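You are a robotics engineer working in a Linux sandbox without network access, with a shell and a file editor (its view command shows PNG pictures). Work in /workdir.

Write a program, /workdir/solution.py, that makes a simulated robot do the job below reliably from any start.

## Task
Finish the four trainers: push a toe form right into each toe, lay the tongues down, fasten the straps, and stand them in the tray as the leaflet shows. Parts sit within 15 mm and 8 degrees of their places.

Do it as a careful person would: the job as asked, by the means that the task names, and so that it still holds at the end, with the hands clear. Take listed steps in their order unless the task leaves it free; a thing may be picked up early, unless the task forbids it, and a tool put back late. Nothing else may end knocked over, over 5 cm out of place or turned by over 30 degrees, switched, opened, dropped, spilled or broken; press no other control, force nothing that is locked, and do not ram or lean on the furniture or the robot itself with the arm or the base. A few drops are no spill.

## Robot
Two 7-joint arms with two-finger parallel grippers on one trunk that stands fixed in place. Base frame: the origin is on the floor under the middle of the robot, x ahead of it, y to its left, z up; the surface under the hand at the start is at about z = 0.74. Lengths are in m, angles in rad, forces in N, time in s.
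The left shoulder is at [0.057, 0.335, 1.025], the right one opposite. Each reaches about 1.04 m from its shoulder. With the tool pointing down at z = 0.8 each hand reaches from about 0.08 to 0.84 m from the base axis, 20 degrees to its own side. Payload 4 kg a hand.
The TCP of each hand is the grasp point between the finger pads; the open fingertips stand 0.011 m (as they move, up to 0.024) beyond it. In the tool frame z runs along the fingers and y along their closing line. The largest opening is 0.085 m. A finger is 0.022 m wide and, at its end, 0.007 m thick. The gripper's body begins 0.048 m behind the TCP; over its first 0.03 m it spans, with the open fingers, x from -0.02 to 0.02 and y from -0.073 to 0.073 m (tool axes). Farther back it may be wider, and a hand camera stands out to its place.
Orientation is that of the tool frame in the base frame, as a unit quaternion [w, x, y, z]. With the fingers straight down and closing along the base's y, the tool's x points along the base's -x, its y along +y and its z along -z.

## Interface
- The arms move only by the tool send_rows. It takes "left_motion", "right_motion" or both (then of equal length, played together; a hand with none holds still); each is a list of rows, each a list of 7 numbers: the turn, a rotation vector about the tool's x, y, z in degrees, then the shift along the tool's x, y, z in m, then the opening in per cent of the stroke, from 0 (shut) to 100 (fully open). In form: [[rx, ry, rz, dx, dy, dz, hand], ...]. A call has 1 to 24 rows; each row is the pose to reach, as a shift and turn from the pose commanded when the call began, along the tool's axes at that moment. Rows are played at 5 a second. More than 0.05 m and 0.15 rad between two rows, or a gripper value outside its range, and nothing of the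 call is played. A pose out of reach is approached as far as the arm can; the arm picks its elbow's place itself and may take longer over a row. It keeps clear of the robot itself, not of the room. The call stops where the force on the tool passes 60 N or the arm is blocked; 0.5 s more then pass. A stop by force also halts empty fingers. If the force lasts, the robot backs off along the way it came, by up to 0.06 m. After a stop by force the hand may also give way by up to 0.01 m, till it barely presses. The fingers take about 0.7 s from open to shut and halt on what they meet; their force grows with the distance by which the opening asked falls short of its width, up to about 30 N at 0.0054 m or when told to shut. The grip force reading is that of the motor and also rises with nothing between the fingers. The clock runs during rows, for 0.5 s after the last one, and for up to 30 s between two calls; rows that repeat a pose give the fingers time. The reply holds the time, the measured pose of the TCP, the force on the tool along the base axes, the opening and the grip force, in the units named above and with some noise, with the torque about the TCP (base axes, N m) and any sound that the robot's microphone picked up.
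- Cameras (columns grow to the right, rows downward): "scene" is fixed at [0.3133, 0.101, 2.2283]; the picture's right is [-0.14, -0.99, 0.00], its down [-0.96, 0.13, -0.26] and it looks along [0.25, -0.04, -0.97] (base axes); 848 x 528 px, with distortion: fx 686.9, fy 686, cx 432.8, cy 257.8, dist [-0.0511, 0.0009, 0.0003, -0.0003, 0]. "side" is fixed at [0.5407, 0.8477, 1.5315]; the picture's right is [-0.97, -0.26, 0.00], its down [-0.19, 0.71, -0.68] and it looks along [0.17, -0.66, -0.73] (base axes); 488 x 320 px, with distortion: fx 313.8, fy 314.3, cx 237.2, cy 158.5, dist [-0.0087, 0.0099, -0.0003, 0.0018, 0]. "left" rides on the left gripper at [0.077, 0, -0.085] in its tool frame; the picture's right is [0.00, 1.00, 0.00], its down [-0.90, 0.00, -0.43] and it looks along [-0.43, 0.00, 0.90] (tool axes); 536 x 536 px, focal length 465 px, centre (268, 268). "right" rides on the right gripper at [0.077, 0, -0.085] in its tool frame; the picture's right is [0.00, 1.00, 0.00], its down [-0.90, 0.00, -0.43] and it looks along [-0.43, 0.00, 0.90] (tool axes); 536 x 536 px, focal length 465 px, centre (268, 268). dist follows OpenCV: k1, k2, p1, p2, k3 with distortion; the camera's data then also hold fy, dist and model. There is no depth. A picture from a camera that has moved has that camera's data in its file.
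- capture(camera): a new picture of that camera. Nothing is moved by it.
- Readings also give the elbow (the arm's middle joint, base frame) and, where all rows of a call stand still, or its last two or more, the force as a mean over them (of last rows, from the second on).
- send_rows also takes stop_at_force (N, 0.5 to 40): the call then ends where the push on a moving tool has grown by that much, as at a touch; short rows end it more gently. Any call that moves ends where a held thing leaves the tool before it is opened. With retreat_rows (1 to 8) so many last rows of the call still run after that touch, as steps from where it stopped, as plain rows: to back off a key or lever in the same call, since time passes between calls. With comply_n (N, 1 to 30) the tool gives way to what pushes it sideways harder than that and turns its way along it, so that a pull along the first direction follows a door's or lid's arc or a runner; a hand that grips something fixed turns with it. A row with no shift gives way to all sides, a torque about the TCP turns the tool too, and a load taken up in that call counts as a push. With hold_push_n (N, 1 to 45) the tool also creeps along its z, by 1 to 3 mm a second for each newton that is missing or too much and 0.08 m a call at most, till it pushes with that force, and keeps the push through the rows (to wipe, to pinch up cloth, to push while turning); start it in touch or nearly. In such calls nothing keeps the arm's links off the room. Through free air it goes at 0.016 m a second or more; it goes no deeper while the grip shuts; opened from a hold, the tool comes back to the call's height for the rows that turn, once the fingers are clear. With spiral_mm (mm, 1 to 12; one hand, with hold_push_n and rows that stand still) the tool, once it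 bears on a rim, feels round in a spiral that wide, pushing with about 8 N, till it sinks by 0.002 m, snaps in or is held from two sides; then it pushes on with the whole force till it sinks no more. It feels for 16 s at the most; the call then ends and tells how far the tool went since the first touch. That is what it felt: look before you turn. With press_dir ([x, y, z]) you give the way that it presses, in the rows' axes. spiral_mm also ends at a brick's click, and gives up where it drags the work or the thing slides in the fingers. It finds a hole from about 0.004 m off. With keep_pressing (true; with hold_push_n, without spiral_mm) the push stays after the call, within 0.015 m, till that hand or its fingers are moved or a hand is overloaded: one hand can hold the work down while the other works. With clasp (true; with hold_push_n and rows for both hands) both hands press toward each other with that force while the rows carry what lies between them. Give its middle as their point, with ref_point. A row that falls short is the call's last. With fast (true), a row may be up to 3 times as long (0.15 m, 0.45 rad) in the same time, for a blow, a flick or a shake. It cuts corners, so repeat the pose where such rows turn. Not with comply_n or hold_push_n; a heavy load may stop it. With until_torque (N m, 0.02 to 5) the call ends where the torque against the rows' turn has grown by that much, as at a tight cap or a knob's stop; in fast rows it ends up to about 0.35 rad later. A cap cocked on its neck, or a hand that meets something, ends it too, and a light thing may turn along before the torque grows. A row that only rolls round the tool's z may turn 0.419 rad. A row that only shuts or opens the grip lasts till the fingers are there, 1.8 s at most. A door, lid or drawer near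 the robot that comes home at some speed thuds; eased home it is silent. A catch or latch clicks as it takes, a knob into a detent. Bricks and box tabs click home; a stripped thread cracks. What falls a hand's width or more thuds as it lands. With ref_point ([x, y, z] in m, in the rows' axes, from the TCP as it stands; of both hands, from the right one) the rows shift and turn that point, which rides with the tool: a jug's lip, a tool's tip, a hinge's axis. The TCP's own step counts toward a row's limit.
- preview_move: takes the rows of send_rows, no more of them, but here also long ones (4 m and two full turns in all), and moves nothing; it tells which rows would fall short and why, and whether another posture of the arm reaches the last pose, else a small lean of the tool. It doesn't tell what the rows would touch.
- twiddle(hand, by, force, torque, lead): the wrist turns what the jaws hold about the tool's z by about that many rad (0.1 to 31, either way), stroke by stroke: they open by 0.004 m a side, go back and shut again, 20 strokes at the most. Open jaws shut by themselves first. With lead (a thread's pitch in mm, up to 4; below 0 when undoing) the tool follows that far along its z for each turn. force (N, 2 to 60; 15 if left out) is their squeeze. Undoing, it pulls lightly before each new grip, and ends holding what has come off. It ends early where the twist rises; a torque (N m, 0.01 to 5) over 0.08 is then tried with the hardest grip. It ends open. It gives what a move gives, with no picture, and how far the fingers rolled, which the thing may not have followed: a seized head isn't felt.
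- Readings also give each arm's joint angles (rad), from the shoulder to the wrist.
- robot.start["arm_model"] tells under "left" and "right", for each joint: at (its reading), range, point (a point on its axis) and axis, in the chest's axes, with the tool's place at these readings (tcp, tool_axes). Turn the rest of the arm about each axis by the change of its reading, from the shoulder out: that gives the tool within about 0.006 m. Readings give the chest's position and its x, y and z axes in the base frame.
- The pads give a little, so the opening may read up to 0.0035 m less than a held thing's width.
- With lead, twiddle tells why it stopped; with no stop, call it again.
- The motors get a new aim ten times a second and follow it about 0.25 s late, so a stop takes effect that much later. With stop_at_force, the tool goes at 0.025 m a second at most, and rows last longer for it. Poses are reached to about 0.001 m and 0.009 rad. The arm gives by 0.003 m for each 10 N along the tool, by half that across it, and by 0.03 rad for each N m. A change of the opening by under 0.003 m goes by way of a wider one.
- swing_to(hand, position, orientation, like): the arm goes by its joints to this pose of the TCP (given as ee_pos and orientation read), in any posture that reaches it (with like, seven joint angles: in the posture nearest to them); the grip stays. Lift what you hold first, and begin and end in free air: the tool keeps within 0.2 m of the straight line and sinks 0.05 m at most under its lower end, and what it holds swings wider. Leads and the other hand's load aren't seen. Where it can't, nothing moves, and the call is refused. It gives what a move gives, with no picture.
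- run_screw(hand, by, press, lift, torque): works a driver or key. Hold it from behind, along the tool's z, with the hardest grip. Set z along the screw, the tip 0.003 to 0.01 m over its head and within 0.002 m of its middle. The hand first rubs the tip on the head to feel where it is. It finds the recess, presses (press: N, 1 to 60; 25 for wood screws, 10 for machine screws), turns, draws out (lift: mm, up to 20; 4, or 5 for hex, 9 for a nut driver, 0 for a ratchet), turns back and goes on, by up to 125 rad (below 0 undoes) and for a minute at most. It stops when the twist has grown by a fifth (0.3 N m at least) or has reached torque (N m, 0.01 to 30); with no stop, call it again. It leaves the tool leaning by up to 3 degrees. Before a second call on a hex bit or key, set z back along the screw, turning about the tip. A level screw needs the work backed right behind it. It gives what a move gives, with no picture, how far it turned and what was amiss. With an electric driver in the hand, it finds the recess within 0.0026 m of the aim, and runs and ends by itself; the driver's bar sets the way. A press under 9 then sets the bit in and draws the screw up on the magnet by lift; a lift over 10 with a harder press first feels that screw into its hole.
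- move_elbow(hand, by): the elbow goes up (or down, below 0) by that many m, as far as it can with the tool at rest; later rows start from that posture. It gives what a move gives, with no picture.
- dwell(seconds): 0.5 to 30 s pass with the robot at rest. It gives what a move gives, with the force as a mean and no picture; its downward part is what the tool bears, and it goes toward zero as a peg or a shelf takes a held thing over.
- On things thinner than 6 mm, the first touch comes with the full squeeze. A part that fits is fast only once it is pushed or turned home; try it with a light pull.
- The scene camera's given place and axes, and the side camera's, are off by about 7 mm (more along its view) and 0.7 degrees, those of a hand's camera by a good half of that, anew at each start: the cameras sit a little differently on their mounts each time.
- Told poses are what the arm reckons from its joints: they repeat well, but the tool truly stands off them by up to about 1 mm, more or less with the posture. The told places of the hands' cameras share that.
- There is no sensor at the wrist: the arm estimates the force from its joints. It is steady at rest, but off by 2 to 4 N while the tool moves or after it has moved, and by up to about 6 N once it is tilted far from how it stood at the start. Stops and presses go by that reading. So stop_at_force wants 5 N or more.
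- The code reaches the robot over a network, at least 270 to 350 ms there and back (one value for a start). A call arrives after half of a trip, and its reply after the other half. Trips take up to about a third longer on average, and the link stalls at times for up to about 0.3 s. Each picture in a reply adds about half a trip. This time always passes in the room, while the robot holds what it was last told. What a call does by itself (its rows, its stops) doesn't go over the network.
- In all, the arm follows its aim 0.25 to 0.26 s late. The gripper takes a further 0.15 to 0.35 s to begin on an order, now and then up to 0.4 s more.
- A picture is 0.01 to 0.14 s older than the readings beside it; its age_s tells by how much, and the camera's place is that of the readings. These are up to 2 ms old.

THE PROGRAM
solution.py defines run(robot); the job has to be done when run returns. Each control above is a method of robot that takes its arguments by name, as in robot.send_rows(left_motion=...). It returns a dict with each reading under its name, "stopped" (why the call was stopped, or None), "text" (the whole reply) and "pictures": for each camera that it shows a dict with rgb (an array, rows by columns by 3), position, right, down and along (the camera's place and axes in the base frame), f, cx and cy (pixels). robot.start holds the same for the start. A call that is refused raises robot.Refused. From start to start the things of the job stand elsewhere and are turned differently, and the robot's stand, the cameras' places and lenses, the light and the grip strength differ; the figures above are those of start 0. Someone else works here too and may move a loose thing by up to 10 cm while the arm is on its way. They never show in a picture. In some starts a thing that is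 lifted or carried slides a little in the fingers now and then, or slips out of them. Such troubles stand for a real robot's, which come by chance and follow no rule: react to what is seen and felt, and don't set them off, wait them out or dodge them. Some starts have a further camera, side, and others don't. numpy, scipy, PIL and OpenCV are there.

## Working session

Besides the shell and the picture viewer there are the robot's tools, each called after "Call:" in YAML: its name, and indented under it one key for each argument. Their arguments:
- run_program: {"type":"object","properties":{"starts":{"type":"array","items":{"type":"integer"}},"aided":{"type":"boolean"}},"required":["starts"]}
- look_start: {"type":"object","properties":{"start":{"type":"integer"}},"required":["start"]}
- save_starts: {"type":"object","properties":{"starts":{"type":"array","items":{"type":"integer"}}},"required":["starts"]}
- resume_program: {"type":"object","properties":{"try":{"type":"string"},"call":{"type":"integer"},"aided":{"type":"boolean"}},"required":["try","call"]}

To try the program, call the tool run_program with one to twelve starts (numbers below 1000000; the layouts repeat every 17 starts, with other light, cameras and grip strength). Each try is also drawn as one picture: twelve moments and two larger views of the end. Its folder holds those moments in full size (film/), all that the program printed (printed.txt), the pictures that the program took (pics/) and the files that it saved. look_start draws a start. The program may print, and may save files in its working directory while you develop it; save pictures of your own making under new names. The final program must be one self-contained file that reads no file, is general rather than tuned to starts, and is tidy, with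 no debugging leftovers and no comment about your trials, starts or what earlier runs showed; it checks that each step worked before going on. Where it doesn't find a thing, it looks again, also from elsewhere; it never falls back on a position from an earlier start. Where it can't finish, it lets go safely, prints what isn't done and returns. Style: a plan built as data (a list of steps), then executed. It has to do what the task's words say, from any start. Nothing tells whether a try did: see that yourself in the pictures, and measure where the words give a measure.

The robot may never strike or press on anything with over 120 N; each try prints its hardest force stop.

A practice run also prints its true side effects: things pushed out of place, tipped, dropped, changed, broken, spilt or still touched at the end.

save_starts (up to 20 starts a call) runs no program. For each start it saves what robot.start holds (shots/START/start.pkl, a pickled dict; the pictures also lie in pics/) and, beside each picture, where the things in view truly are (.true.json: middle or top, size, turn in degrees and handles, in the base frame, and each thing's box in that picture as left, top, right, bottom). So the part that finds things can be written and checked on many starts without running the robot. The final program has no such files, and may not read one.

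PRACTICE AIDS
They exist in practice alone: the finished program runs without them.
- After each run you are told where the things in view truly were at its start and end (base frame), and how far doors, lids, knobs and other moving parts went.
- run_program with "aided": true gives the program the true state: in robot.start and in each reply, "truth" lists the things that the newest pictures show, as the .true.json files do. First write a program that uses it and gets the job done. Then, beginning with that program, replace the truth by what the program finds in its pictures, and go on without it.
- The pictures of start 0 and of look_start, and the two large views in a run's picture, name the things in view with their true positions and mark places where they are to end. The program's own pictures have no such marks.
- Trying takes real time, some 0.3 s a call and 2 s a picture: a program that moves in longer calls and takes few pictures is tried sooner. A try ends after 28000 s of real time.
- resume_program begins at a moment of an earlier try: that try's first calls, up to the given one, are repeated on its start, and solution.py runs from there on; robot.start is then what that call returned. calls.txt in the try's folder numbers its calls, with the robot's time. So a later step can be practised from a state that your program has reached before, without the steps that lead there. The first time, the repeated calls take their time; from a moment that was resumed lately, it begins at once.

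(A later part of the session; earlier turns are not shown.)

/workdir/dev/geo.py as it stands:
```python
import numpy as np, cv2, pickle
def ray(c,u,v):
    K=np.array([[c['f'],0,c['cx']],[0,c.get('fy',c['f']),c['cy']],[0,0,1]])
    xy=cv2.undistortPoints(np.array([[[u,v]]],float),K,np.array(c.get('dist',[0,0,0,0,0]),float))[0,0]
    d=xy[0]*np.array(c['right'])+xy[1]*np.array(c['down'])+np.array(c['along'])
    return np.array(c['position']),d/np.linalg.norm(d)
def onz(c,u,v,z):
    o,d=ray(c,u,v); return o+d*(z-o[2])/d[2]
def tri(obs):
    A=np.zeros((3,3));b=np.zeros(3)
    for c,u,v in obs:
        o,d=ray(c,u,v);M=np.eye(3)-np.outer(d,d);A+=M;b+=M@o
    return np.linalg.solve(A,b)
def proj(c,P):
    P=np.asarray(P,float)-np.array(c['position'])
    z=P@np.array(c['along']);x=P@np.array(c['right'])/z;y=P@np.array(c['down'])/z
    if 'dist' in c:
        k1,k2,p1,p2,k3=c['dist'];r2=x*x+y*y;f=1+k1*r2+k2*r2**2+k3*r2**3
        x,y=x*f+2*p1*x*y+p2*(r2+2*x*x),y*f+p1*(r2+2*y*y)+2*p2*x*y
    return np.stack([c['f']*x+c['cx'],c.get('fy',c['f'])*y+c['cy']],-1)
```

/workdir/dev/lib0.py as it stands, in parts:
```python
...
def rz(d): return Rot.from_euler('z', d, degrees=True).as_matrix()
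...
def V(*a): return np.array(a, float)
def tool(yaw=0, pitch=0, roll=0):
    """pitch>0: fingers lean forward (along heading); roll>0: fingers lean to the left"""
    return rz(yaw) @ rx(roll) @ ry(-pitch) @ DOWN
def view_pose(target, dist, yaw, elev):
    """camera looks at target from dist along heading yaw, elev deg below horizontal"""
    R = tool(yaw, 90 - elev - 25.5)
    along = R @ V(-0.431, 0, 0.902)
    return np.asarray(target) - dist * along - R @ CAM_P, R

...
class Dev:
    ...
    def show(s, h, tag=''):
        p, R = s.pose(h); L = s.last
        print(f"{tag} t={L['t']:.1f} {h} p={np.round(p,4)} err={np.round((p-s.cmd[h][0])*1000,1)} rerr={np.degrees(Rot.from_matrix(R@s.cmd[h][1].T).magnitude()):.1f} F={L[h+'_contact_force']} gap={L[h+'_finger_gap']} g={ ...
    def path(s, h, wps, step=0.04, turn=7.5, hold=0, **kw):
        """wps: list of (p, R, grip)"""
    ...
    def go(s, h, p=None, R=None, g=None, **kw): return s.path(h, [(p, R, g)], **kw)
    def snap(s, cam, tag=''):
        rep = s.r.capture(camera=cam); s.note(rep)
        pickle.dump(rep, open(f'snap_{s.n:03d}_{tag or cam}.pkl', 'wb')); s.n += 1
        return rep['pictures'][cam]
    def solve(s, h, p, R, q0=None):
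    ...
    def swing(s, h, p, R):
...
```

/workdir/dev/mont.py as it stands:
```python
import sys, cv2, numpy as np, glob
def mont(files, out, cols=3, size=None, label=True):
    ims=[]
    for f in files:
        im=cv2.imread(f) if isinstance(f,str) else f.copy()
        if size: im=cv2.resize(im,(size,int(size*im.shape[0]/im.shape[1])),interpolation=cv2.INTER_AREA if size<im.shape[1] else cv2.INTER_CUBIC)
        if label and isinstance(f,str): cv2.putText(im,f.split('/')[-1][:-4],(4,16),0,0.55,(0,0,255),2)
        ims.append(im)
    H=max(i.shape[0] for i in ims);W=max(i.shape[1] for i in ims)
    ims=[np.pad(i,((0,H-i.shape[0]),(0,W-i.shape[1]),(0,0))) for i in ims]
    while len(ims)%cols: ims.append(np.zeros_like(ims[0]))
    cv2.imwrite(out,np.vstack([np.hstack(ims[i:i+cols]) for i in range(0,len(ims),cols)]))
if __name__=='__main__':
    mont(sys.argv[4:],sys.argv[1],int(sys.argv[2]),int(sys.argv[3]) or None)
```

View /workdir/v/a.png

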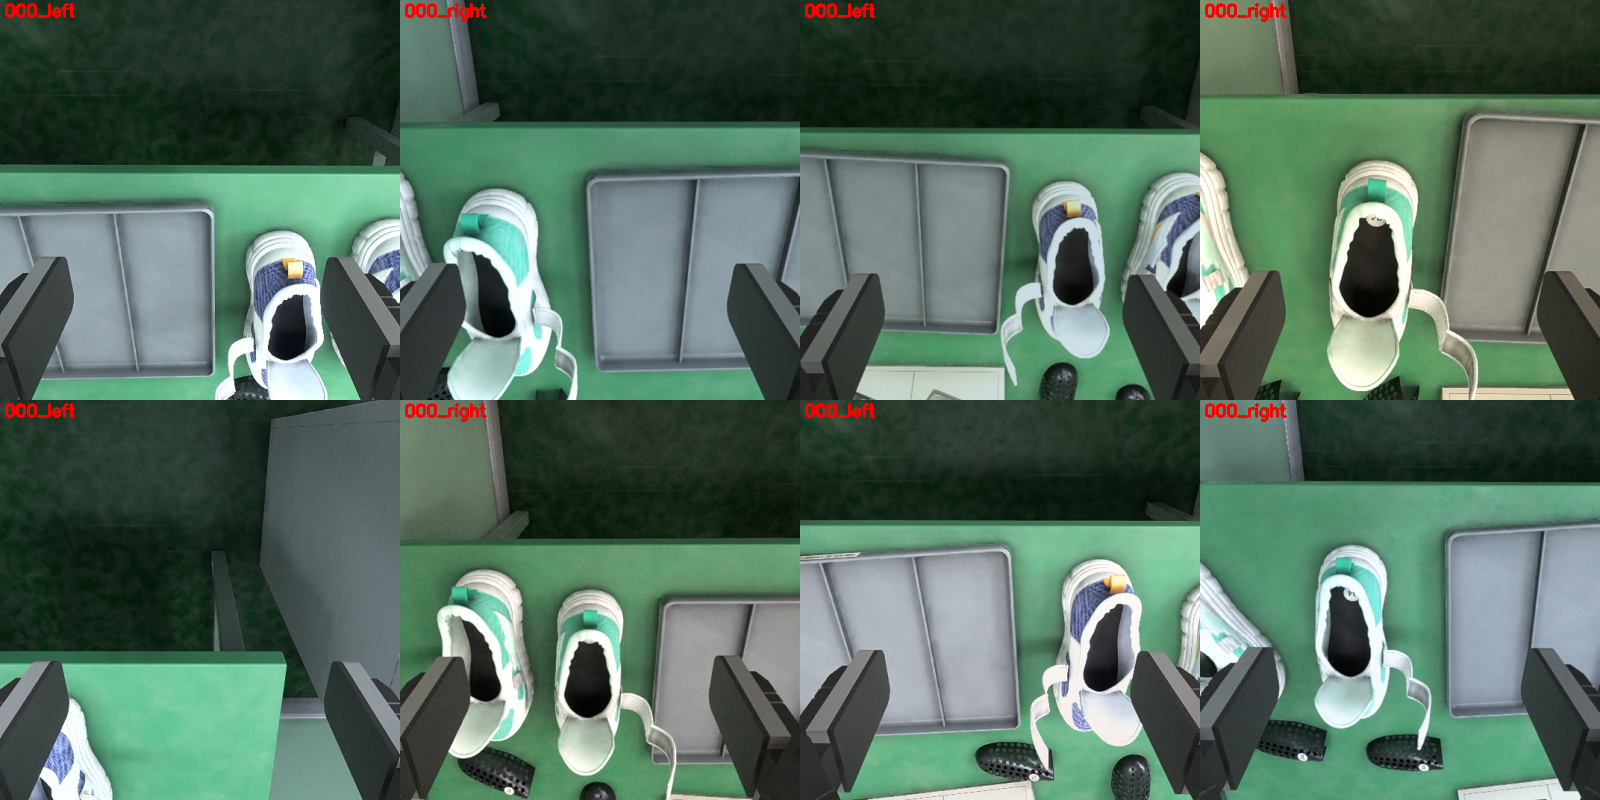

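```bash
cd /workdir/dev && python3 - <<'EOF'
s=open('lib0.py').read()
s=s.replace("""def view_pose(target, dist, yaw, elev):""","def view_pose(target, dist, yaw, elev, flip=False):")
s=s.replace("""    R = tool(yaw, 90 - elev - 25.5)
""","""    R = tool(yaw, 90 - elev + 25.5) @ rz(180) if flip else tool(yaw, 90 - elev - 25.5)
""")
open('lib0.py','w').write(s)
EOF
cat > e3.py <<'EOF'

def views():
    c = V(0.644, 0.607, 0.795); H = 66
    L = [(c, 0.36, H + a, el) for a, el in [(0, 90), (0, 65), (0, 40), (0, 15), (-30, 30), (-60, 20), (-90, 0), (-90, 25), (-90, 50), (-90, 70), (-120, 30), (-140, 55), (0, 110), (-90, 110), (-90, 125), (-60, 125), (30, 40), (45, 60)]]
    c = V(0.844, 0.324, 0.76)
    L += [(c, 0.24, a, el) for a, el in [(0, 90), (0, 65), (-50, 60), (50, 60), (-30, 45)]]
    c = V(0.895, 0.553, 0.76)
    L += [(c, 0.24, a, el) for a, el in [(10, 80), (0, 50)]]
    return L
def run(robot):
    import time
    d = Dev(robot)
    d.go('right', V(0.4, -0.25, 1.05))
    for i, v in enumerate(views()):
        opts = [view_pose(*v, flip=f) for f in ((True, False) if v[3] > 45 else (False, True))]
        opts = [o for o in opts if d.solve('left', *o) is not None]
        if not opts: print(i, 'unreachable'); continue
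        p, R = opts[0]
        p0 = d.cmd['left'][0]
        if p0[2] < 1.0: d.go('left', V(p0[0] - 0.06, p0[1], 1.02))
        hi = p if p[2] > 1.0 else V(p[0] - 0.06, p[1], 1.02)
        if not d.swing('left', hi, R): continue
        d.go('left', p, R, hold=2); d.show('left', str(i)); d.snap('left', f'v{i}')
    d.go('left', V(0.7, 0.3, 1.05))
    for g in (0, 50): d.go('left', g=g, hold=4); d.snap('left', f'g{g}')
    print('.' * 1500)
EOF
cat lib0.py e3.py > ../solution.py; cd .. ; python3 - <<'EOF'
import solution as S, pickle, numpy as np, time
class R: start=pickle.load(open('shots/9/start.pkl','rb'))
d=S.Dev(R)
t=time.time()
for v in S.views():
    print(v[2:],[None if (q:=d.solve('left',*S.view_pose(*v,flip=f))) is None else np.round(q,1).tolist() for f in (0,1)])
print(time.time()-t)
EOF
```

```text
(66, 90) [None, [-0.1, 0.6, 0.2, 1.2, 0.3, 1.1, -1.0]]
(66, 65) [[-0.4, 0.7, 0.0, 0.8, -0.0, 1.6, 2.4], [0.5, 0.5, 0.6, 1.8, 0.9, 0.8, -1.8]]
(66, 40) [[-0.3, 0.5, -0.4, 1.6, -2.5, -1.1, -1.5], [1.0, 1.0, 0.8, 2.0, 1.1, 0.8, -2.6]]
(66, 15) [[0.6, 0.7, 0.3, 1.9, -2.1, -0.8, -2.3], [1.0, 1.5, 0.5, 1.7, -2.1, -1.3, 0.2]]
(36, 30) [[-0.8, 0.2, -0.6, 2.2, -1.9, -0.4, -1.5], None]
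(6, 20) [[-1.8, 0.6, -1.1, 2.3, 0.1, -0.1, -2.4], [-1.8, 1.6, -0.4, 2.3, 1.5, -1.3, 0.7]]
(-24, 0) [[-1.3, 1.0, 0.1, 1.6, -1.2, 1.3, -0.5], [-1.5, 1.8, -0.2, 1.0, 1.8, -1.9, -0.4]]
(-24, 25) [[-1.1, 0.6, 0.1, 1.6, -0.9, 1.1, -1.1], [-1.7, 1.3, -0.5, 1.5, 2.1, -1.3, -0.5]]
(-24, 50) [[-0.6, 0.6, 0.3, 1.2, -0.4, 1.3, -1.8], [-1.3, 0.8, -0.1, 1.7, 2.0, -1.3, -0.8]]
(-24, 70) [[-0.5, 0.9, 0.0, 0.5, 0.0, 1.8, -2.2], [-0.9, 0.6, 0.2, 1.5, 2.2, -1.2, -1.3]]
(-54, 30) [[-1.1, 1.1, -0.6, 0.5, -0.1, 1.7, -1.4], None]
(-74, 55) [None, None]
(66, 110) [None, None]
(-24, 110) [None, None]
(-24, 125) [None, None]
(6, 125) [None, None]
(96, 40) [[-0.1, 0.8, -0.4, 0.9, -2.5, -1.5, -1.9], [0.6, 1.3, 0.9, 0.8, 0.4, 1.6, -1.9]]
(111, 60) [[-0.2, 0.9, 0.0, 0.4, 0.0, 1.8, 1.5], None]
(0, 90) [None, [0.0, 0.9, 0.0, 1.1, 0.0, 0.7, -0.0]]
(0, 65) [None, [0.1, 0.8, 0.1, 1.8, 0.2, -0.3, -0.3]]
(-50, 60) [None, [-0.2, 1.1, 0.4, 1.2, 1.6, -1.3, -1.0]]
(50, 60) [None, [0.5, 1.1, 0.1, 1.1, 1.1, 1.0, -2.0]]
(-30, 45) [[-0.1, 1.0, 0.2, 1.0, -0.4, 1.0, -2.3], [-0.4, 1.1, -0.0, 1.7, 1.1, -1.0, -0.3]]
(10, 80) [None, [-0.3, 1.0, -0.1, 1.0, -0.1, 0.5, 0.2]]
(0, 50) [None, [-0.3, 1.0, 0.2, 1.7, 0.7, -0.8, -0.5]]
2.811356782913208
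```

Call:
run_program:
  starts: [9]
  aided: true

```text
start 9: the program ran to its end; ended at 211 s after 81 calls; force stops 0; side effects: none; picture: runs/004_start9/film.png
truly, at the start (base frame, m): pair tray middle [0.641, 0.069, 0.752], turned -90.0 degrees; blue left trainer middle [0.656, 0.365, 0.793], turned -93.0 degrees; toe form middle [0.895, 0.553, 0.76], turned 80.0 degrees; blue right trainer middle [0.644, 0.607, 0.793], turned -24.0 degrees; toe form middle [0.844, 0.324, 0.76], turned 177.0 degrees; green left trainer middle [0.653, -0.353, 0.793], turned -104.0 degrees; toe form middle [0.848, -0.148, 0.76], turned 4.0 degrees; green right trainer middle [0.65, -0.212, 0.793], turned -86.0 degrees; toe form middle [0.84, -0.378, 0.76], turned -3.0 degrees; green right strap end middle [0.648, -0.135, 0.88], turned to 68.8 degrees (shut 0.0, open 70.0); blue left strap end middle [0.655, 0.287, 0.88], turned to 68.8 degrees (shut 0.0, open 70.0); green right inner collar middle [0.613, -0.187, 0.812], turned to -0.0 degrees (shut 0.0, open 28.0); green right strap middle [0.649, -0.153, 0.824], turned to 86.0 degrees (shut 0.0, open 88.0); green right tongue middle [0.674, -0.212, 0.845], turned to 60.0 degrees (shut 0.0, open 75.0); green right outer collar middle [0.617, -0.244, 0.812], turned to -0.0 degrees (shut 0.0, open 28.0); blue left inner collar middle [0.62, 0.339, 0.812], turned to -0.0 degrees (shut 0.0, open 28.0)
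truly, at the end (base frame, m): pair tray middle [0.641, 0.069, 0.752], turned -90.0 degrees; blue left trainer middle [0.656, 0.365, 0.793], turned -93.0 degrees; toe form middle [0.895, 0.553, 0.76], turned 80.0 degrees; blue right trainer middle [0.644, 0.607, 0.793], turned -24.0 degrees; toe form middle [0.844, 0.324, 0.76], turned 177.0 degrees; green left trainer middle [0.653, -0.353, 0.793], turned -104.0 degrees; toe form middle [0.848, -0.148, 0.76], turned 4.0 degrees; green right trainer middle [0.65, -0.212, 0.793], turned -86.0 degrees; toe form middle [0.84, -0.378, 0.76], turned -3.0 degrees; blue left strap end middle [0.655, 0.287, 0.88], turned to 68.8 degrees (shut 0.0, open 70.0); blue left tongue middle [0.68, 0.364, 0.845], turned to 60.0 degrees (shut 0.0, open 75.0); blue left strap middle [0.656, 0.305, 0.824], turned to 86.0 degrees (shut 0.0, open 88.0); blue left inner collar middle [0.62, 0.339, 0.812], turned to -0.0 degrees (shut 0.0, open 28.0); blue left outer collar middle [0.623, 0.396, 0.812], turned to -0.0 degrees (shut 0.0, open 28.0); green right strap end middle [0.648, -0.135, 0.88], turned to 68.8 degrees (shut 0.0, open 70.0); green right outer collar middle [0.617, -0.244, 0.812], turned to -0.0 degrees (shut 0.0, open 28.0)
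truly, parts that move: green right strap end turns from 0 (shut) to 70 (open) degrees: 68.8 at the start, 68.8 to 68.8 on the way, 68.8 at the end; blue left strap end turns from 0 (shut) to 70 (open) degrees: 68.8 at the start, 68.8 to 68.8 on the way, 68.8 at the end; green right inner collar turns from 0 (shut) to 28 (open) degrees: -0 at the start, -0 to -0 on the way, -0 at the end; green right strap turns from 0 (shut) to 88 (open) degrees: 86 at the start, 86 to 86 on the way, 86 at the end; green right tongue turns from 0 (shut) to 75 (open) degrees: 60 at the start, 60 to 60 on the way, 60 at the end; green right outer collar turns from 0 (shut) to 28 (open) degrees: -0 at the start, -0 to -0 on the way, -0 at the end; blue left inner collar turns from 0 (shut) to 28 (open) degrees: -0 at the start, -0 to -0 on the way, -0 at the end; blue left tongue turns from 0 (shut) to 75 (open) degrees: 60 at the start, 60 to 60 on the way, 60 at the end
g=0.0 stop=None []
   like [ 0.47  0.75 -0.06  1.27 -2.03 -1.19  1.27] got [ 0.47  0.75 -0.06  1.28 -2.02 -1.19  1.26] fk err [ 0.4 -0.3  0.7]
21 t=168.1 left p=[0.7839 0.2523 0.856 ] err=[-0.1 -0.2 -0.3] rerr=0.2 F=[-2.1, 0.0, -0.5] gap=0.0851 g=0.1 stop=None []
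   like [-0.53  0.89 -1.07  0.97 -2.47 -1.29  0.25] got [-0.53  0.89 -1.07  0.98 -2.48 -1.28  0.25] fk err [-0.1 -0.2 -0.1]
22 t=176.8 left p=[0.7839 0.3583 0.8749] err=[-0.5 -0.1 -0.2] rerr=0.1 F=[-0.7, -0.3, -0.2] gap=0.0851 g=0.1 stop=None []
   like [-0.23  0.69  0.2   1.13 -0.33  0.73  0.35] got [-0.24  0.69  0.18  1.13 -0.32  0.73  0.34] fk err [-0.1 -0.9 -0.9]
23 t=189.0 left p=[0.8413 0.5433 0.882 ] err=[ 0.3 -0.2 -0.4] rerr=0.2 F=[0.0, 0.4, -0.1] gap=0.0851 g=0.1 stop=None []
   like [-0.62  0.58 -0.13  1.81  0.98 -0.52 -0.62] got [-0.64  0.58 -0.16  1.81  0.97 -0.51 -0.6 ] fk err [ 0.3 -0.4  0.3]
24 t=199.5 left p=[0.7859 0.5525 0.8378] err=[-0.4 -0.5 -0.8] rerr=0.1 F=[-0.2, 1.6, -0.3] gap=0.0851 g=0.1 stop=None []
............................................................................................................................................................................................................................................................................................................................................................................................................................................................................................................................................................................................................................................................................................................................................................................................................................................................................................................................................................................................................................................................................................................................................................................................................................................................................................................................................................................................................................................................................................................................................................
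```

```bash
cd /workdir; R=$(ls -d runs/* | tail -1); cut -c1-200 $R/printed.txt | grep -v "stop=None" | head -50; python3 -c "
import sys; sys.path.insert(0,'dev')
from mont import *
import pickle
fs=sorted(glob.glob('$R/snap_*.pkl'))
ims=[]
for f in fs:
    im=pickle.load(open(f,'rb'))['pictures']['left']['rgb'][:,:,::-1].copy()
    cv2.putText(im,f.split('_')[-1][:-4],(5,35),0,1.2,(0,0,255),3); ims.append(im)
mont(ims,'v/a.png',6,320)
"
```

```text
   like [-0.15  0.56  0.17  1.2   0.27  1.11 -0.96] got [-0.13  0.56  0.2   1.2   0.25  1.11 -0.95] fk err [ 0.4 -0.9 -0.6]
   like [ 0.13  0.47 -0.02  1.77  1.12  0.99 -2.  ] got [ 0.14  0.47 -0.01  1.77  1.11  0.98 -2.  ] fk err [0.2 0.2 0.1]
   like [-0.19  0.29 -0.22  1.71  0.53  1.04  1.72] got [-0.19  0.29 -0.24  1.7   0.55  1.05  1.7 ] fk err [-0.2 -0.7 -0.1]
   like [ 0.28  0.32 -0.18  1.97  1.03  1.19  0.96] got [ 0.28  0.32 -0.18  1.96  1.03  1.19  0.97] fk err [ 0.2 -1.1  0.1]
   like [-0.83 -0.09 -0.51  2.21  0.32  0.45  2.56] got [-0.71 -0.09 -0.41  2.21  0.35  0.47  2.52] fk err [ 0.1  0.  -0. ]
   like [-2.06  0.06 -0.87  2.24  2.11 -0.75  1.85] got [-2.05  0.06 -0.85  2.24  2.1  -0.75  1.85] fk err [-0.5 -0.2 -0.7]
   like [-1.7   0.69 -0.33  1.62  2.26 -1.37  2.24] got [-1.69  0.69 -0.32  1.62  2.25 -1.38  2.25] fk err [0.6 0.  0.1]
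   like [-1.33  0.47 -0.12  1.57  2.47 -1.24  1.91] got [-1.31  0.47 -0.1   1.58  2.45 -1.24  1.92] fk err [ 0.4 -0.8 -0.3]
   like [-1.38  0.63 -0.01  1.69  2.03 -1.42 -0.8 ] got [-1.35  0.63  0.02  1.69  2.02 -1.44 -0.8 ] fk err [-0.1  0.1 -0.2]
   like [-0.89  0.55  0.16  1.51  2.17 -1.18 -1.27] got [-0.88  0.55  0.17  1.51  2.16 -1.18 -1.26] fk err [ 0.1 -0.3  0.3]
   like [-1.24  1.   -0.58  0.6  -0.11  1.78 -1.35] got [-1.23  0.99 -0.52  0.61 -0.15  1.78 -1.34] fk err [ 0.8 -0.5  0.3]
11 unreachable
12 unreachable
13 unreachable
14 unreachable
15 unreachable
   like [-0.1   0.65 -0.27  1.14  0.58  1.5   1.26] got [-0.1   0.65 -0.28  1.13  0.59  1.5   1.26] fk err [0.1 0.4 0.2]
   like [-0.25  0.94  0.05  0.42  0.04  1.79  1.49] got [-0.25  0.94  0.04  0.43  0.05  1.78  1.49] fk err [ 0.1 -0.2  0.3]
   like [ 0.01  0.64 -0.    1.14  0.    0.92 -0.01] got [ 0.02  0.63  0.01  1.14 -0.01  0.92 -0.01] fk err [-0.1 -0.5  0.1]
   like [ 0.03  0.38  0.02  1.87  0.03  0.01 -0.05] got [ 0.01  0.38  0.    1.87  0.02  0.01 -0.03] fk err [0.5 0.4 0.7]
   like [-0.48  0.74  0.01  1.3  -1.09  1.15  1.86] got [-0.48  0.74  0.    1.3  -1.09  1.15  1.87] fk err [-0.2 -0.9 -0.7]
   like [ 0.47  0.75 -0.06  1.27 -2.03 -1.19  1.27] got [ 0.47  0.75 -0.06  1.28 -2.02 -1.19  1.26] fk err [ 0.4 -0.3  0.7]
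   like [-0.53  0.89 -1.07  0.97 -2.47 -1.29  0.25] got [-0.53  0.89 -1.07  0.98 -2.48 -1.28  0.25] fk err [-0.1 -0.2 -0.1]
   like [-0.23  0.69  0.2   1.13 -0.33  0.73  0.35] got [-0.24  0.69  0.18  1.13 -0.32  0.73  0.34] fk err [-0.1 -0.9 -0.9]
   like [-0.62  0.58 -0.13  1.81  0.98 -0.52 -0.62] got [-0.64  0.58 -0.16  1.81  0.97 -0.51 -0.6 ] fk err [ 0.3 -0.4  0.3]
........................................................................................................................................................................................................
```

View /workdir/v/a.png

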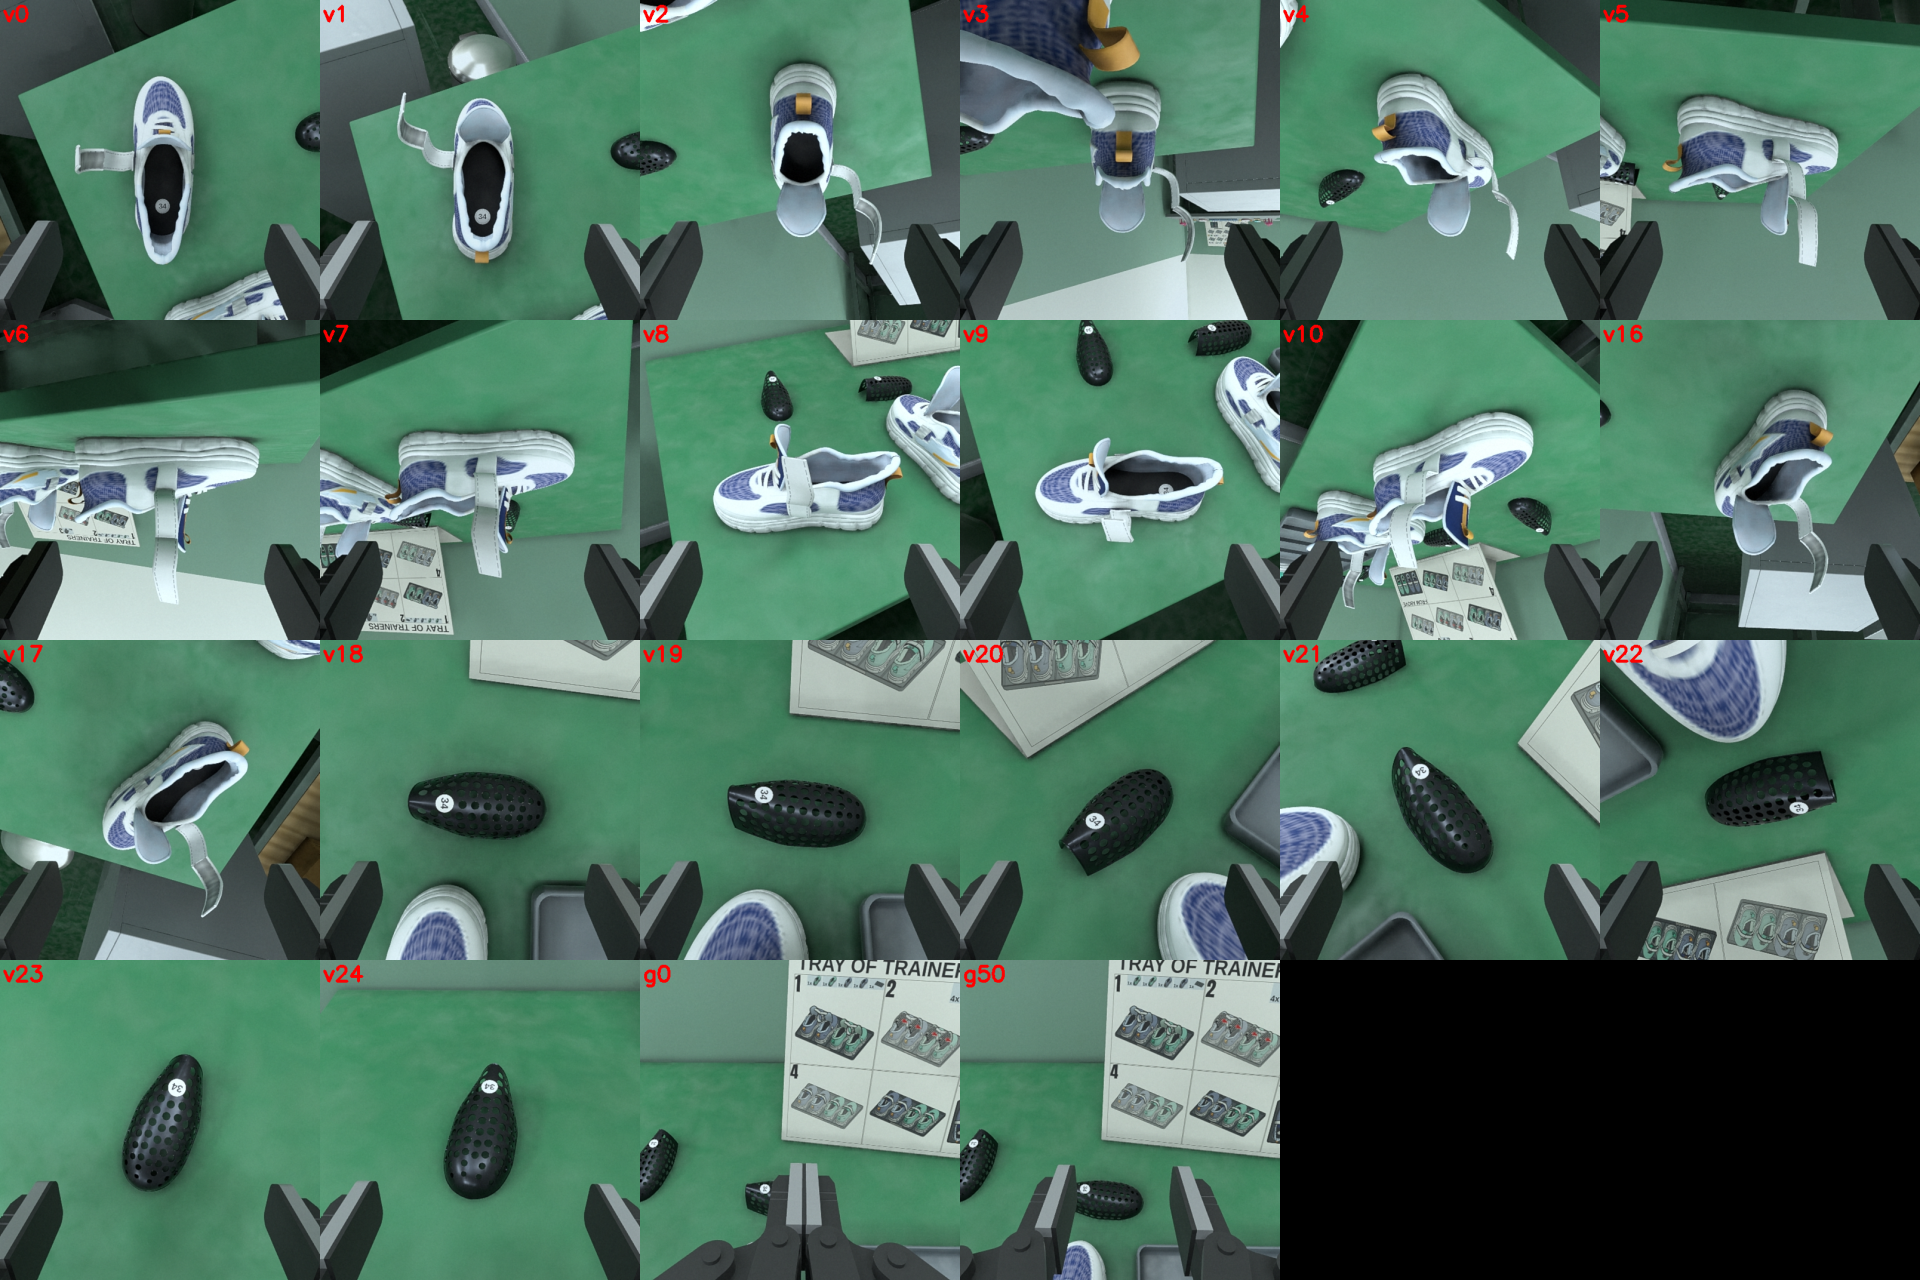

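```bash
cd /workdir/dev && cat > cal.py <<'EOF'
import numpy as np, cv2, pickle, glob, itertools
from scipy.optimize import least_squares
from scipy.spatial.transform import Rotation as Rot
def camR(c): 
    U,_,Vt=np.linalg.svd(np.array([c['right'],c['down'],c['along']]).T); return U@Vt
def fix(c,x):
    R=camR(c); R2=R@Rot.from_rotvec(x[3:6]).as_matrix()
    return dict(c,position=np.array(c['position'])+R@x[:3],right=R2[:,0],down=R2[:,1],along=R2[:,2])
def calib(cs,verbose=True):
    sift=cv2.SIFT_create(1500,contrastThreshold=0.02); F=[]
    m=np.full((536,536),255,np.uint8); m[310:,:130]=0; m[310:,410:]=0
    for c in cs:
        k,d=sift.detectAndCompute(cv2.cvtColor(c['rgb'],cv2.COLOR_RGB2GRAY),m); F.append((np.array([a.pt for a in k]),d))
    M=[]
    for i,j in itertools.combinations(range(len(cs)),2):
        for a,b in cv2.BFMatcher().knnMatch(F[i][1],F[j][1],k=2):
            if a.distance<0.7*b.distance: M.append((i,j,*F[i][0][a.queryIdx],*F[j][0][a.trainIdx]))
    M=np.array(M); I=M[:,0].astype(int);J=M[:,1].astype(int)
    n=lambda uv:np.c_[(uv-267.75)/465.3,np.ones(len(uv))]
    A=n(M[:,2:4]);B=n(M[:,4:6])
    def res(x):
        cc=[fix(c,x) for c in cs];R=np.array([camR(c) for c in cc]);P=np.array([c['position'] for c in cc])
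        a=np.einsum('nij,nj->ni',R[I],A);b=np.einsum('nij,nj->ni',R[J],B);nn=np.cross(a,b);t=P[J]-P[I]
        return 465*np.sum(nn*t,1)/np.sqrt((np.cross(t,a)**2).sum(1)+(np.cross(t,b)**2).sum(1))
    x=np.zeros(6)
    for sc in (5,1.5,0.5):
        r=least_squares(lambda x:np.r_[res(x),x[:3]/0.004*0.2,x[3:]/0.007*0.2],x,loss='cauchy',f_scale=sc,x_scale=0.003);x=r.x
    e=np.abs(res(x))
    if verbose: print(len(M),'inl',(e<1.5).sum(),np.median(e),np.round(x[:3]*1000,2),np.round(np.degrees(x[3:]),3))
    return x
if __name__=='__main__':
    fs=sorted(glob.glob('../runs/004_start9/snap_*_v*.pkl'))
    reps={f.split('_')[-1][:-4]:pickle.load(open(f,'rb')) for f in sorted(glob.glob('../runs/004_start9/snap_*.pkl'))}
    cs=[pickle.load(open(f,'rb'))['pictures']['left'] for f in fs]
    calib(cs[:13]);calib(cs[13:]);x=calib(cs)
    pickle.dump({k:fix(r['pictures']['left'],x) for k,r in reps.items()},open('views9.pkl','wb'))
    for t in reps['v0']['truth']: print(t)
EOF
python3 cal.py
cat >> geo.py <<'EOF'
def ortho(c,O,U,W,ur,wr,s=4,grid=10,gain=1.0):
    """plane through O with axes U (right), W (up); ranges in mm"""
    u=np.arange(ur[0],ur[1],1/s);w=np.arange(wr[1],wr[0],-1/s)
    P=np.array(O)+u[None,:,None]*np.array(U)/1000+w[:,None,None]*np.array(W)/1000
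    uv=(proj(c,P)-0.5).astype(np.float32)
    im=cv2.remap(c['rgb'][:,:,::-1].copy(),uv[...,0],uv[...,1],cv2.INTER_CUBIC)
    im=(255*(im/255.)**(1/gain)).astype(np.uint8)
    ov=im.copy()
    if grid:
        for a in range(-(-ur[0]//grid)*grid,ur[1],grid):
            X=int((a-ur[0])*s);cv2.line(ov,(X,0),(X,9999),(0,0,255) if a%50==0 else (0,200,255),1)
        for a in range(-(-wr[0]//grid)*grid,wr[1],grid):
            Y=int((wr[1]-a)*s);cv2.line(ov,(0,Y),(9999,Y),(0,0,255) if a%50==0 else (0,200,255),1)
        im=cv2.addWeighted(im,0.65,ov,0.35,0)
        for a in range(-(-ur[0]//20)*20,ur[1],20): cv2.putText(im,str(a),(int((a-ur[0])*s)-10,12),0,0.4,(0,255,255),1)
        for a in range(-(-wr[0]//20)*20,wr[1],20): cv2.putText(im,str(a),(0,int((wr[1]-a)*s)+4),0,0.4,(0,255,255),1)
    return im
EOF
python3 - <<'EOF'
from geo import *
from mont import mont
C=pickle.load(open('views9.pkl','rb'))
h=np.radians(66);X=np.array([np.cos(h),np.sin(h),0]);Y=np.array([-np.sin(h),np.cos(h),0]);Z=np.array([0,0,1.]);O=np.array([0.644,0.607,0.74])
a=ortho(C['v6'],O,X,Z,(-130,130),(-10,170))
b=ortho(C['v0'],O+0.075*Z,X,Y,(-130,130),(-60,120))
c=ortho(C['v3'],O+0.003*X,-Y,Z,(-110,60),(10,190))
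d=ortho(C['v2'],O+0.003*X,-Y,Z,(-110,60),(10,190),gain=2)
cv2.imwrite('../v/a.png',np.vstack([np.hstack([a,c]),np.hstack([b,d])]))
EOF
```

```text
1663 inl 763 3.8824545875245984 [-0.47 -2.17 37.66] [ 0.287 -0.519 -0.482]
655 inl 376 0.6336720425734923 [-0.44 -2.84 89.29] [-0.053 -0.432 -0.573]
3201 inl 1229 17.87545414007655 [-0.33 -4.34  4.85] [-0.005 -0.542 -0.364]
{'name': 'pair tray', 'centre': [0.641, 0.069, 0.752], 'size': [0.424, 0.262, 0.024], 'yaw': -90.0, 'tilt': 0, 'foot_top_z': [0.74, 0.764]}
{'name': 'blue left trainer', 'centre': [0.656, 0.365, 0.793], 'size': [0.086, 0.238, 0.106], 'yaw': -93.0, 'tilt': 0, 'foot_top_z': [0.74, 0.846]}
{'name': 'toe form', 'centre': [0.895, 0.553, 0.76], 'size': [0.059, 0.115, 0.04], 'yaw': 80.0, 'tilt': 0, 'foot_top_z': [0.74, 0.78]}
{'name': 'blue right trainer', 'centre': [0.644, 0.607, 0.793], 'size': [0.086, 0.238, 0.106], 'yaw': -24.0, 'tilt': 0, 'foot_top_z': [0.74, 0.846]}
{'name': 'toe form', 'centre': [0.844, 0.324, 0.76], 'size': [0.059, 0.115, 0.04], 'yaw': 177.0, 'tilt': 0, 'foot_top_z': [0.74, 0.78]}
{'name': 'green left trainer', 'centre': [0.653, -0.353, 0.793], 'size': [0.086, 0.238, 0.106], 'yaw': -104.0, 'tilt': 0, 'foot_top_z': [0.74, 0.846]}
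{'name': 'toe form', 'centre': [0.848, -0.148, 0.76], 'size': [0.059, 0.115, 0.04], 'yaw': 4.0, 'tilt': 0, 'foot_top_z': [0.74, 0.78]}
{'name': 'green right trainer', 'centre': [0.65, -0.212, 0.793], 'size': [0.086, 0.238, 0.106], 'yaw': -86.0, 'tilt': 0, 'foot_top_z': [0.74, 0.846]}
{'name': 'toe form', 'centre': [0.84, -0.378, 0.76], 'size': [0.059, 0.115, 0.04], 'yaw': -3.0, 'tilt': 0, 'foot_top_z': [0.74, 0.78]}
{'name': 'blue right strap end', 'centre': [0.575, 0.642, 0.88], 'moves': 'turns', 'axis': [-0.41, -0.91, 0.0], 'pivot': [0.586, 0.637, 0.851], 'now': 68.8, 'shut_open': [0.0, 70.0]}
{'name': 'blue right tongue', 'centre': [0.655, 0.628, 0.845], 'handles': [[0.656, 0.631, 0.872]], 'moves': 'turns', 'axis': [-0.91, 0.41, 0.0], 'pivot': [0.657, 0.635, 0.808], 'now': 60.0, 'shut_open': [0.0, 75.0]}
{'name': 'blue right strap', 'centre': [0.591, 0.634, 0.824], 'handles': [[0.585, 0.637, 0.843]], 'moves': 'turns', 'axis': [-0.41, -0.91, 0.0], 'pivot': [0.611, 0.625, 0.802], 'now': 86.0, 'shut_open': [0.0, 88.0]}
{'name': 'blue right inner collar', 'centre': [0.604, 0.587, 0.812], 'moves': 'turns', 'axis': [-0.33, -0.94, 0.09], 'pivot': [0.603, 0.595, 0.798], 'now': -0.0, 'shut_open': [0.0, 28.0]}
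{'name': 'blue right outer collar', 'centre': [0.656, 0.563, 0.812], 'moves': 'turns', 'axis': [0.49, 0.87, -0.09], 'pivot': [0.663, 0.567, 0.798], 'now': -0.0, 'shut_open': [0.0, 28.0]}
{'name': 'blue left outer collar', 'centre': [0.623, 0.396, 0.812], 'moves': 'turns', 'axis': [-1.0, -0.04, 0.09], 'pivot': [0.63, 0.4, 0.798], 'now': -0.0, 'shut_open': [0.0, 28.0]}
{'name': 'blue left tongue', 'centre': [0.68, 0.364, 0.845], 'handles': [[0.683, 0.364, 0.872]], 'moves': 'turns', 'axis': [0.05, 1.0, 0.0], 'pivot': [0.687, 0.363, 0.808], 'now': 60.0, 'shut_open': [0.0, 75.0]}
```

View /workdir/v/a.png

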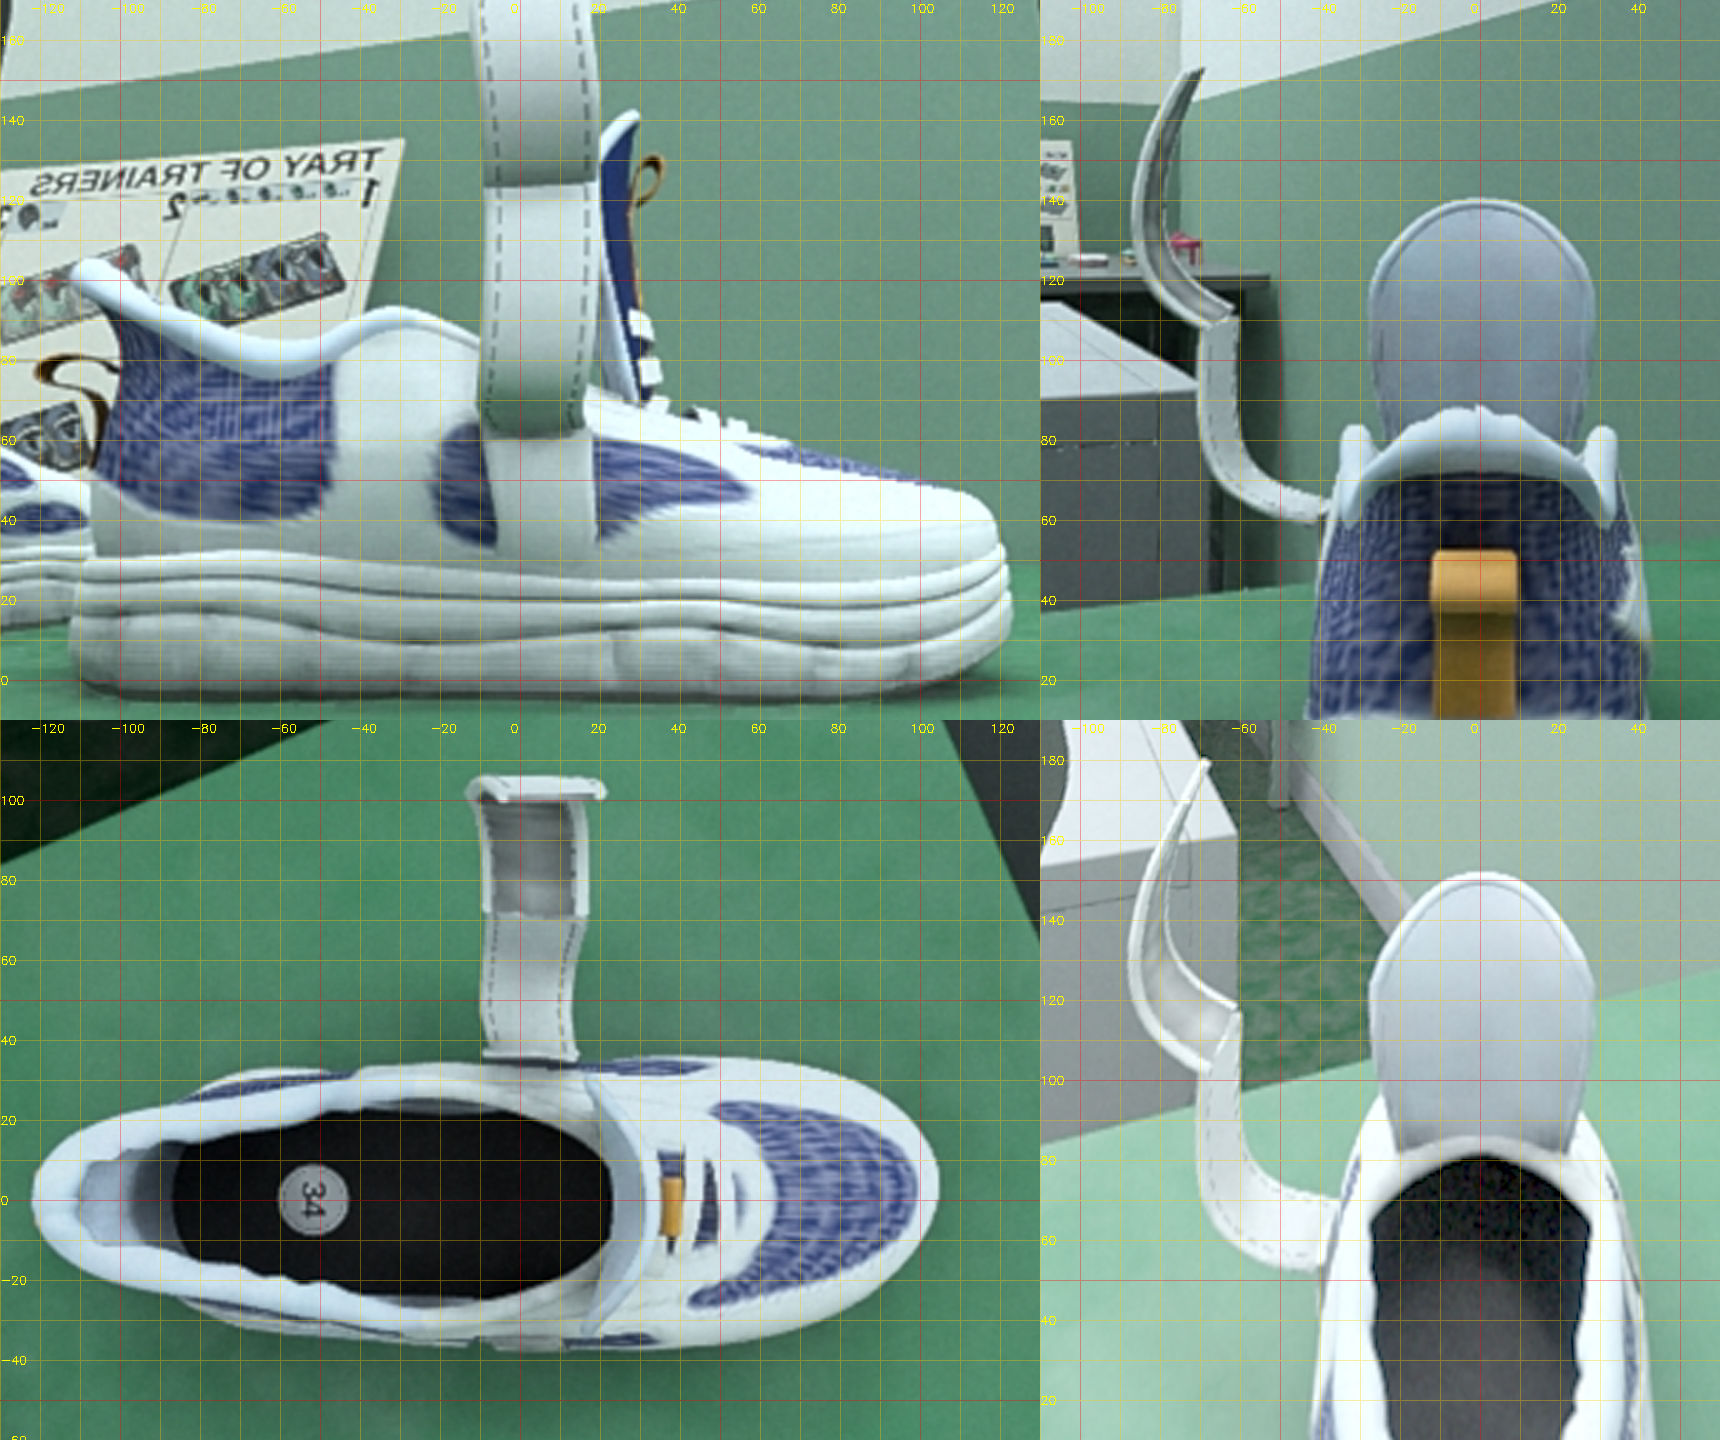

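```bash
cd /workdir/dev && python3 - <<'EOF'
from geo import *
from scipy.optimize import least_squares
C=pickle.load(open('views9.pkl','rb'))
def frame(x,y,hd):
    h=np.radians(hd);return np.array([x,y,0.74]),np.array([np.cos(h),np.sin(h),0]),np.array([-np.sin(h),np.cos(h),0]),np.array([0,0,1.])
def blob(c,u,v,thr,r=25):
    g=c['rgb'][:,:,0];m=np.zeros_like(g);m[v-r:v+r,u-r:u+r]=g[v-r:v+r,u-r:u+r]>thr
    cs,_=cv2.findContours(m,cv2.RETR_EXTERNAL,cv2.CHAIN_APPROX_NONE)
    k=max(cs,key=lambda k:cv2.pointPolygonTest(k,(u,v),True));e=cv2.fitEllipse(k);print(np.round(e[0],1),np.round(e[1],1));return c,e[0][0]+.5,e[0][1]+.5
k=536/320
O,X,Y,Z=frame(0.644,0.607,66)
P=tri([blob(C['v0'],int(162*k),int(206*k),70),blob(C['v1'],int(162*k),int(216*k),70)]);print('insole label',np.round((P-O)@np.array([X,Y,Z]).T*1000,1))
O,X,Y,Z=frame(0.844,0.324,267)
P=tri([blob(C[n],int(u*k),int(v*k),120) for n,u,v in [('v18',124,163),('v19',123,155),('v20',135,181),('v21',140,131),('v22',198,168)]]);print('form label',np.round((P-O)@np.array([X,Y,Z]).T*1000,1))
# fit a lofted shell to silhouettes
xs=np.array([-57.5,-45,-30,-15,0,15,30,42,50,55,57.5])
def pts(p):
    w=p[:11];h=p[11:22];e=p[22];t=np.linspace(0,np.pi,25)
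    cy=np.sign(np.cos(t))*np.abs(np.cos(t))**e;cz=np.abs(np.sin(t))**p[26]
    Q=np.stack([np.repeat(xs[:,None],25,1),w[:,None]*cy,h[:,None]*cz],-1).reshape(-1,3)
    return Q
obs=[]
for n in ['v18','v19','v20','v21','v22']:
    c=C[n];rgb=c['rgb'].astype(int);m=((rgb[...,1]-rgb[...,0]<22)).astype(np.uint8)
    m=cv2.morphologyEx(m,cv2.MORPH_OPEN,np.ones((3,3)))
    cs,_=cv2.findContours(m,cv2.RETR_EXTERNAL,cv2.CHAIN_APPROX_NONE);kk=max(cs,key=lambda k:cv2.pointPolygonTest(k,(268,268),True))[:,0]+.5
    obs.append((c,kk))
a=np.linspace(0,2*np.pi,90,endpoint=False);D=np.array([np.cos(a),np.sin(a)])
def res(p):
    Q=pts(p)/1000;O,X,Y,Z=frame(0.844+p[23]/1000,0.324+p[24]/1000,267+p[25]);W=O+Q@np.array([X,Y,Z])
    r=[(proj(c,W)@D).max(0)-(k@D).max(0)-0.3 for c,k in obs]
    sm=lambda v:np.diff(np.diff(v)/np.diff(xs))[:7]
    return np.r_[np.concatenate(r),3*np.diff(sm(p[:11])),3*np.diff(sm(p[11:22]))]
p0=np.r_[[19,23,26,28,29.5,29,26,21,15,9,2],[40,38,36,33,30,27,24,20,16,10,3],0.9,0,0,0,0.9]
r=least_squares(res,p0,loss='soft_l1');p=r.x
print(xs,np.round(p[:11],1),np.round(p[11:22],1),np.round(p[22:],2),np.std(r.fun),sep='\n')
a=ortho(C['v18'],O,X,Y,(-80,70),(-40,40),gain=1.8)
b=ortho(C['v22'],O,X,Y,(-80,70),(-40,40),gain=1.8)
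c=cv2.resize((255*(C['v20']['rgb'][200:400,150:380,::-1]/255)**.5).astype(np.uint8),(368,320))
cv2.imwrite('../v/a.png',np.hstack([a,b,c]))
EOF
```

```text
[271.8 344.7] [23.3 23.6]
[271.8 362.2] [25.8 26.2]
insole label [-60.3   0.2  23.7]
[208.2 273.3] [29.5 30. ]
[205.6 259.5] [25.8 35.3]
[225.9 302.9] [26.2 31. ]
[234.9 219.8] [24.5 28.3]
[332.7 280.9] [19.3 30.7]
form label [-30.9  -0.8  35.7]
[-57.5 -45.  -30.  -15.    0.   15.   30.   42.   50.   55.   57.5]
[15.3 21.1 25.4 29.3 30.1 29.8 27.9 23.3 17.5 10.1  5.1]
[39.2 38.8 37.7 36.  33.5 30.4 26.8 22.5 17.5 10.4  1.3]
[ 0.97 -1.19  1.02 -0.18  1.22]
0.977682986505319
```

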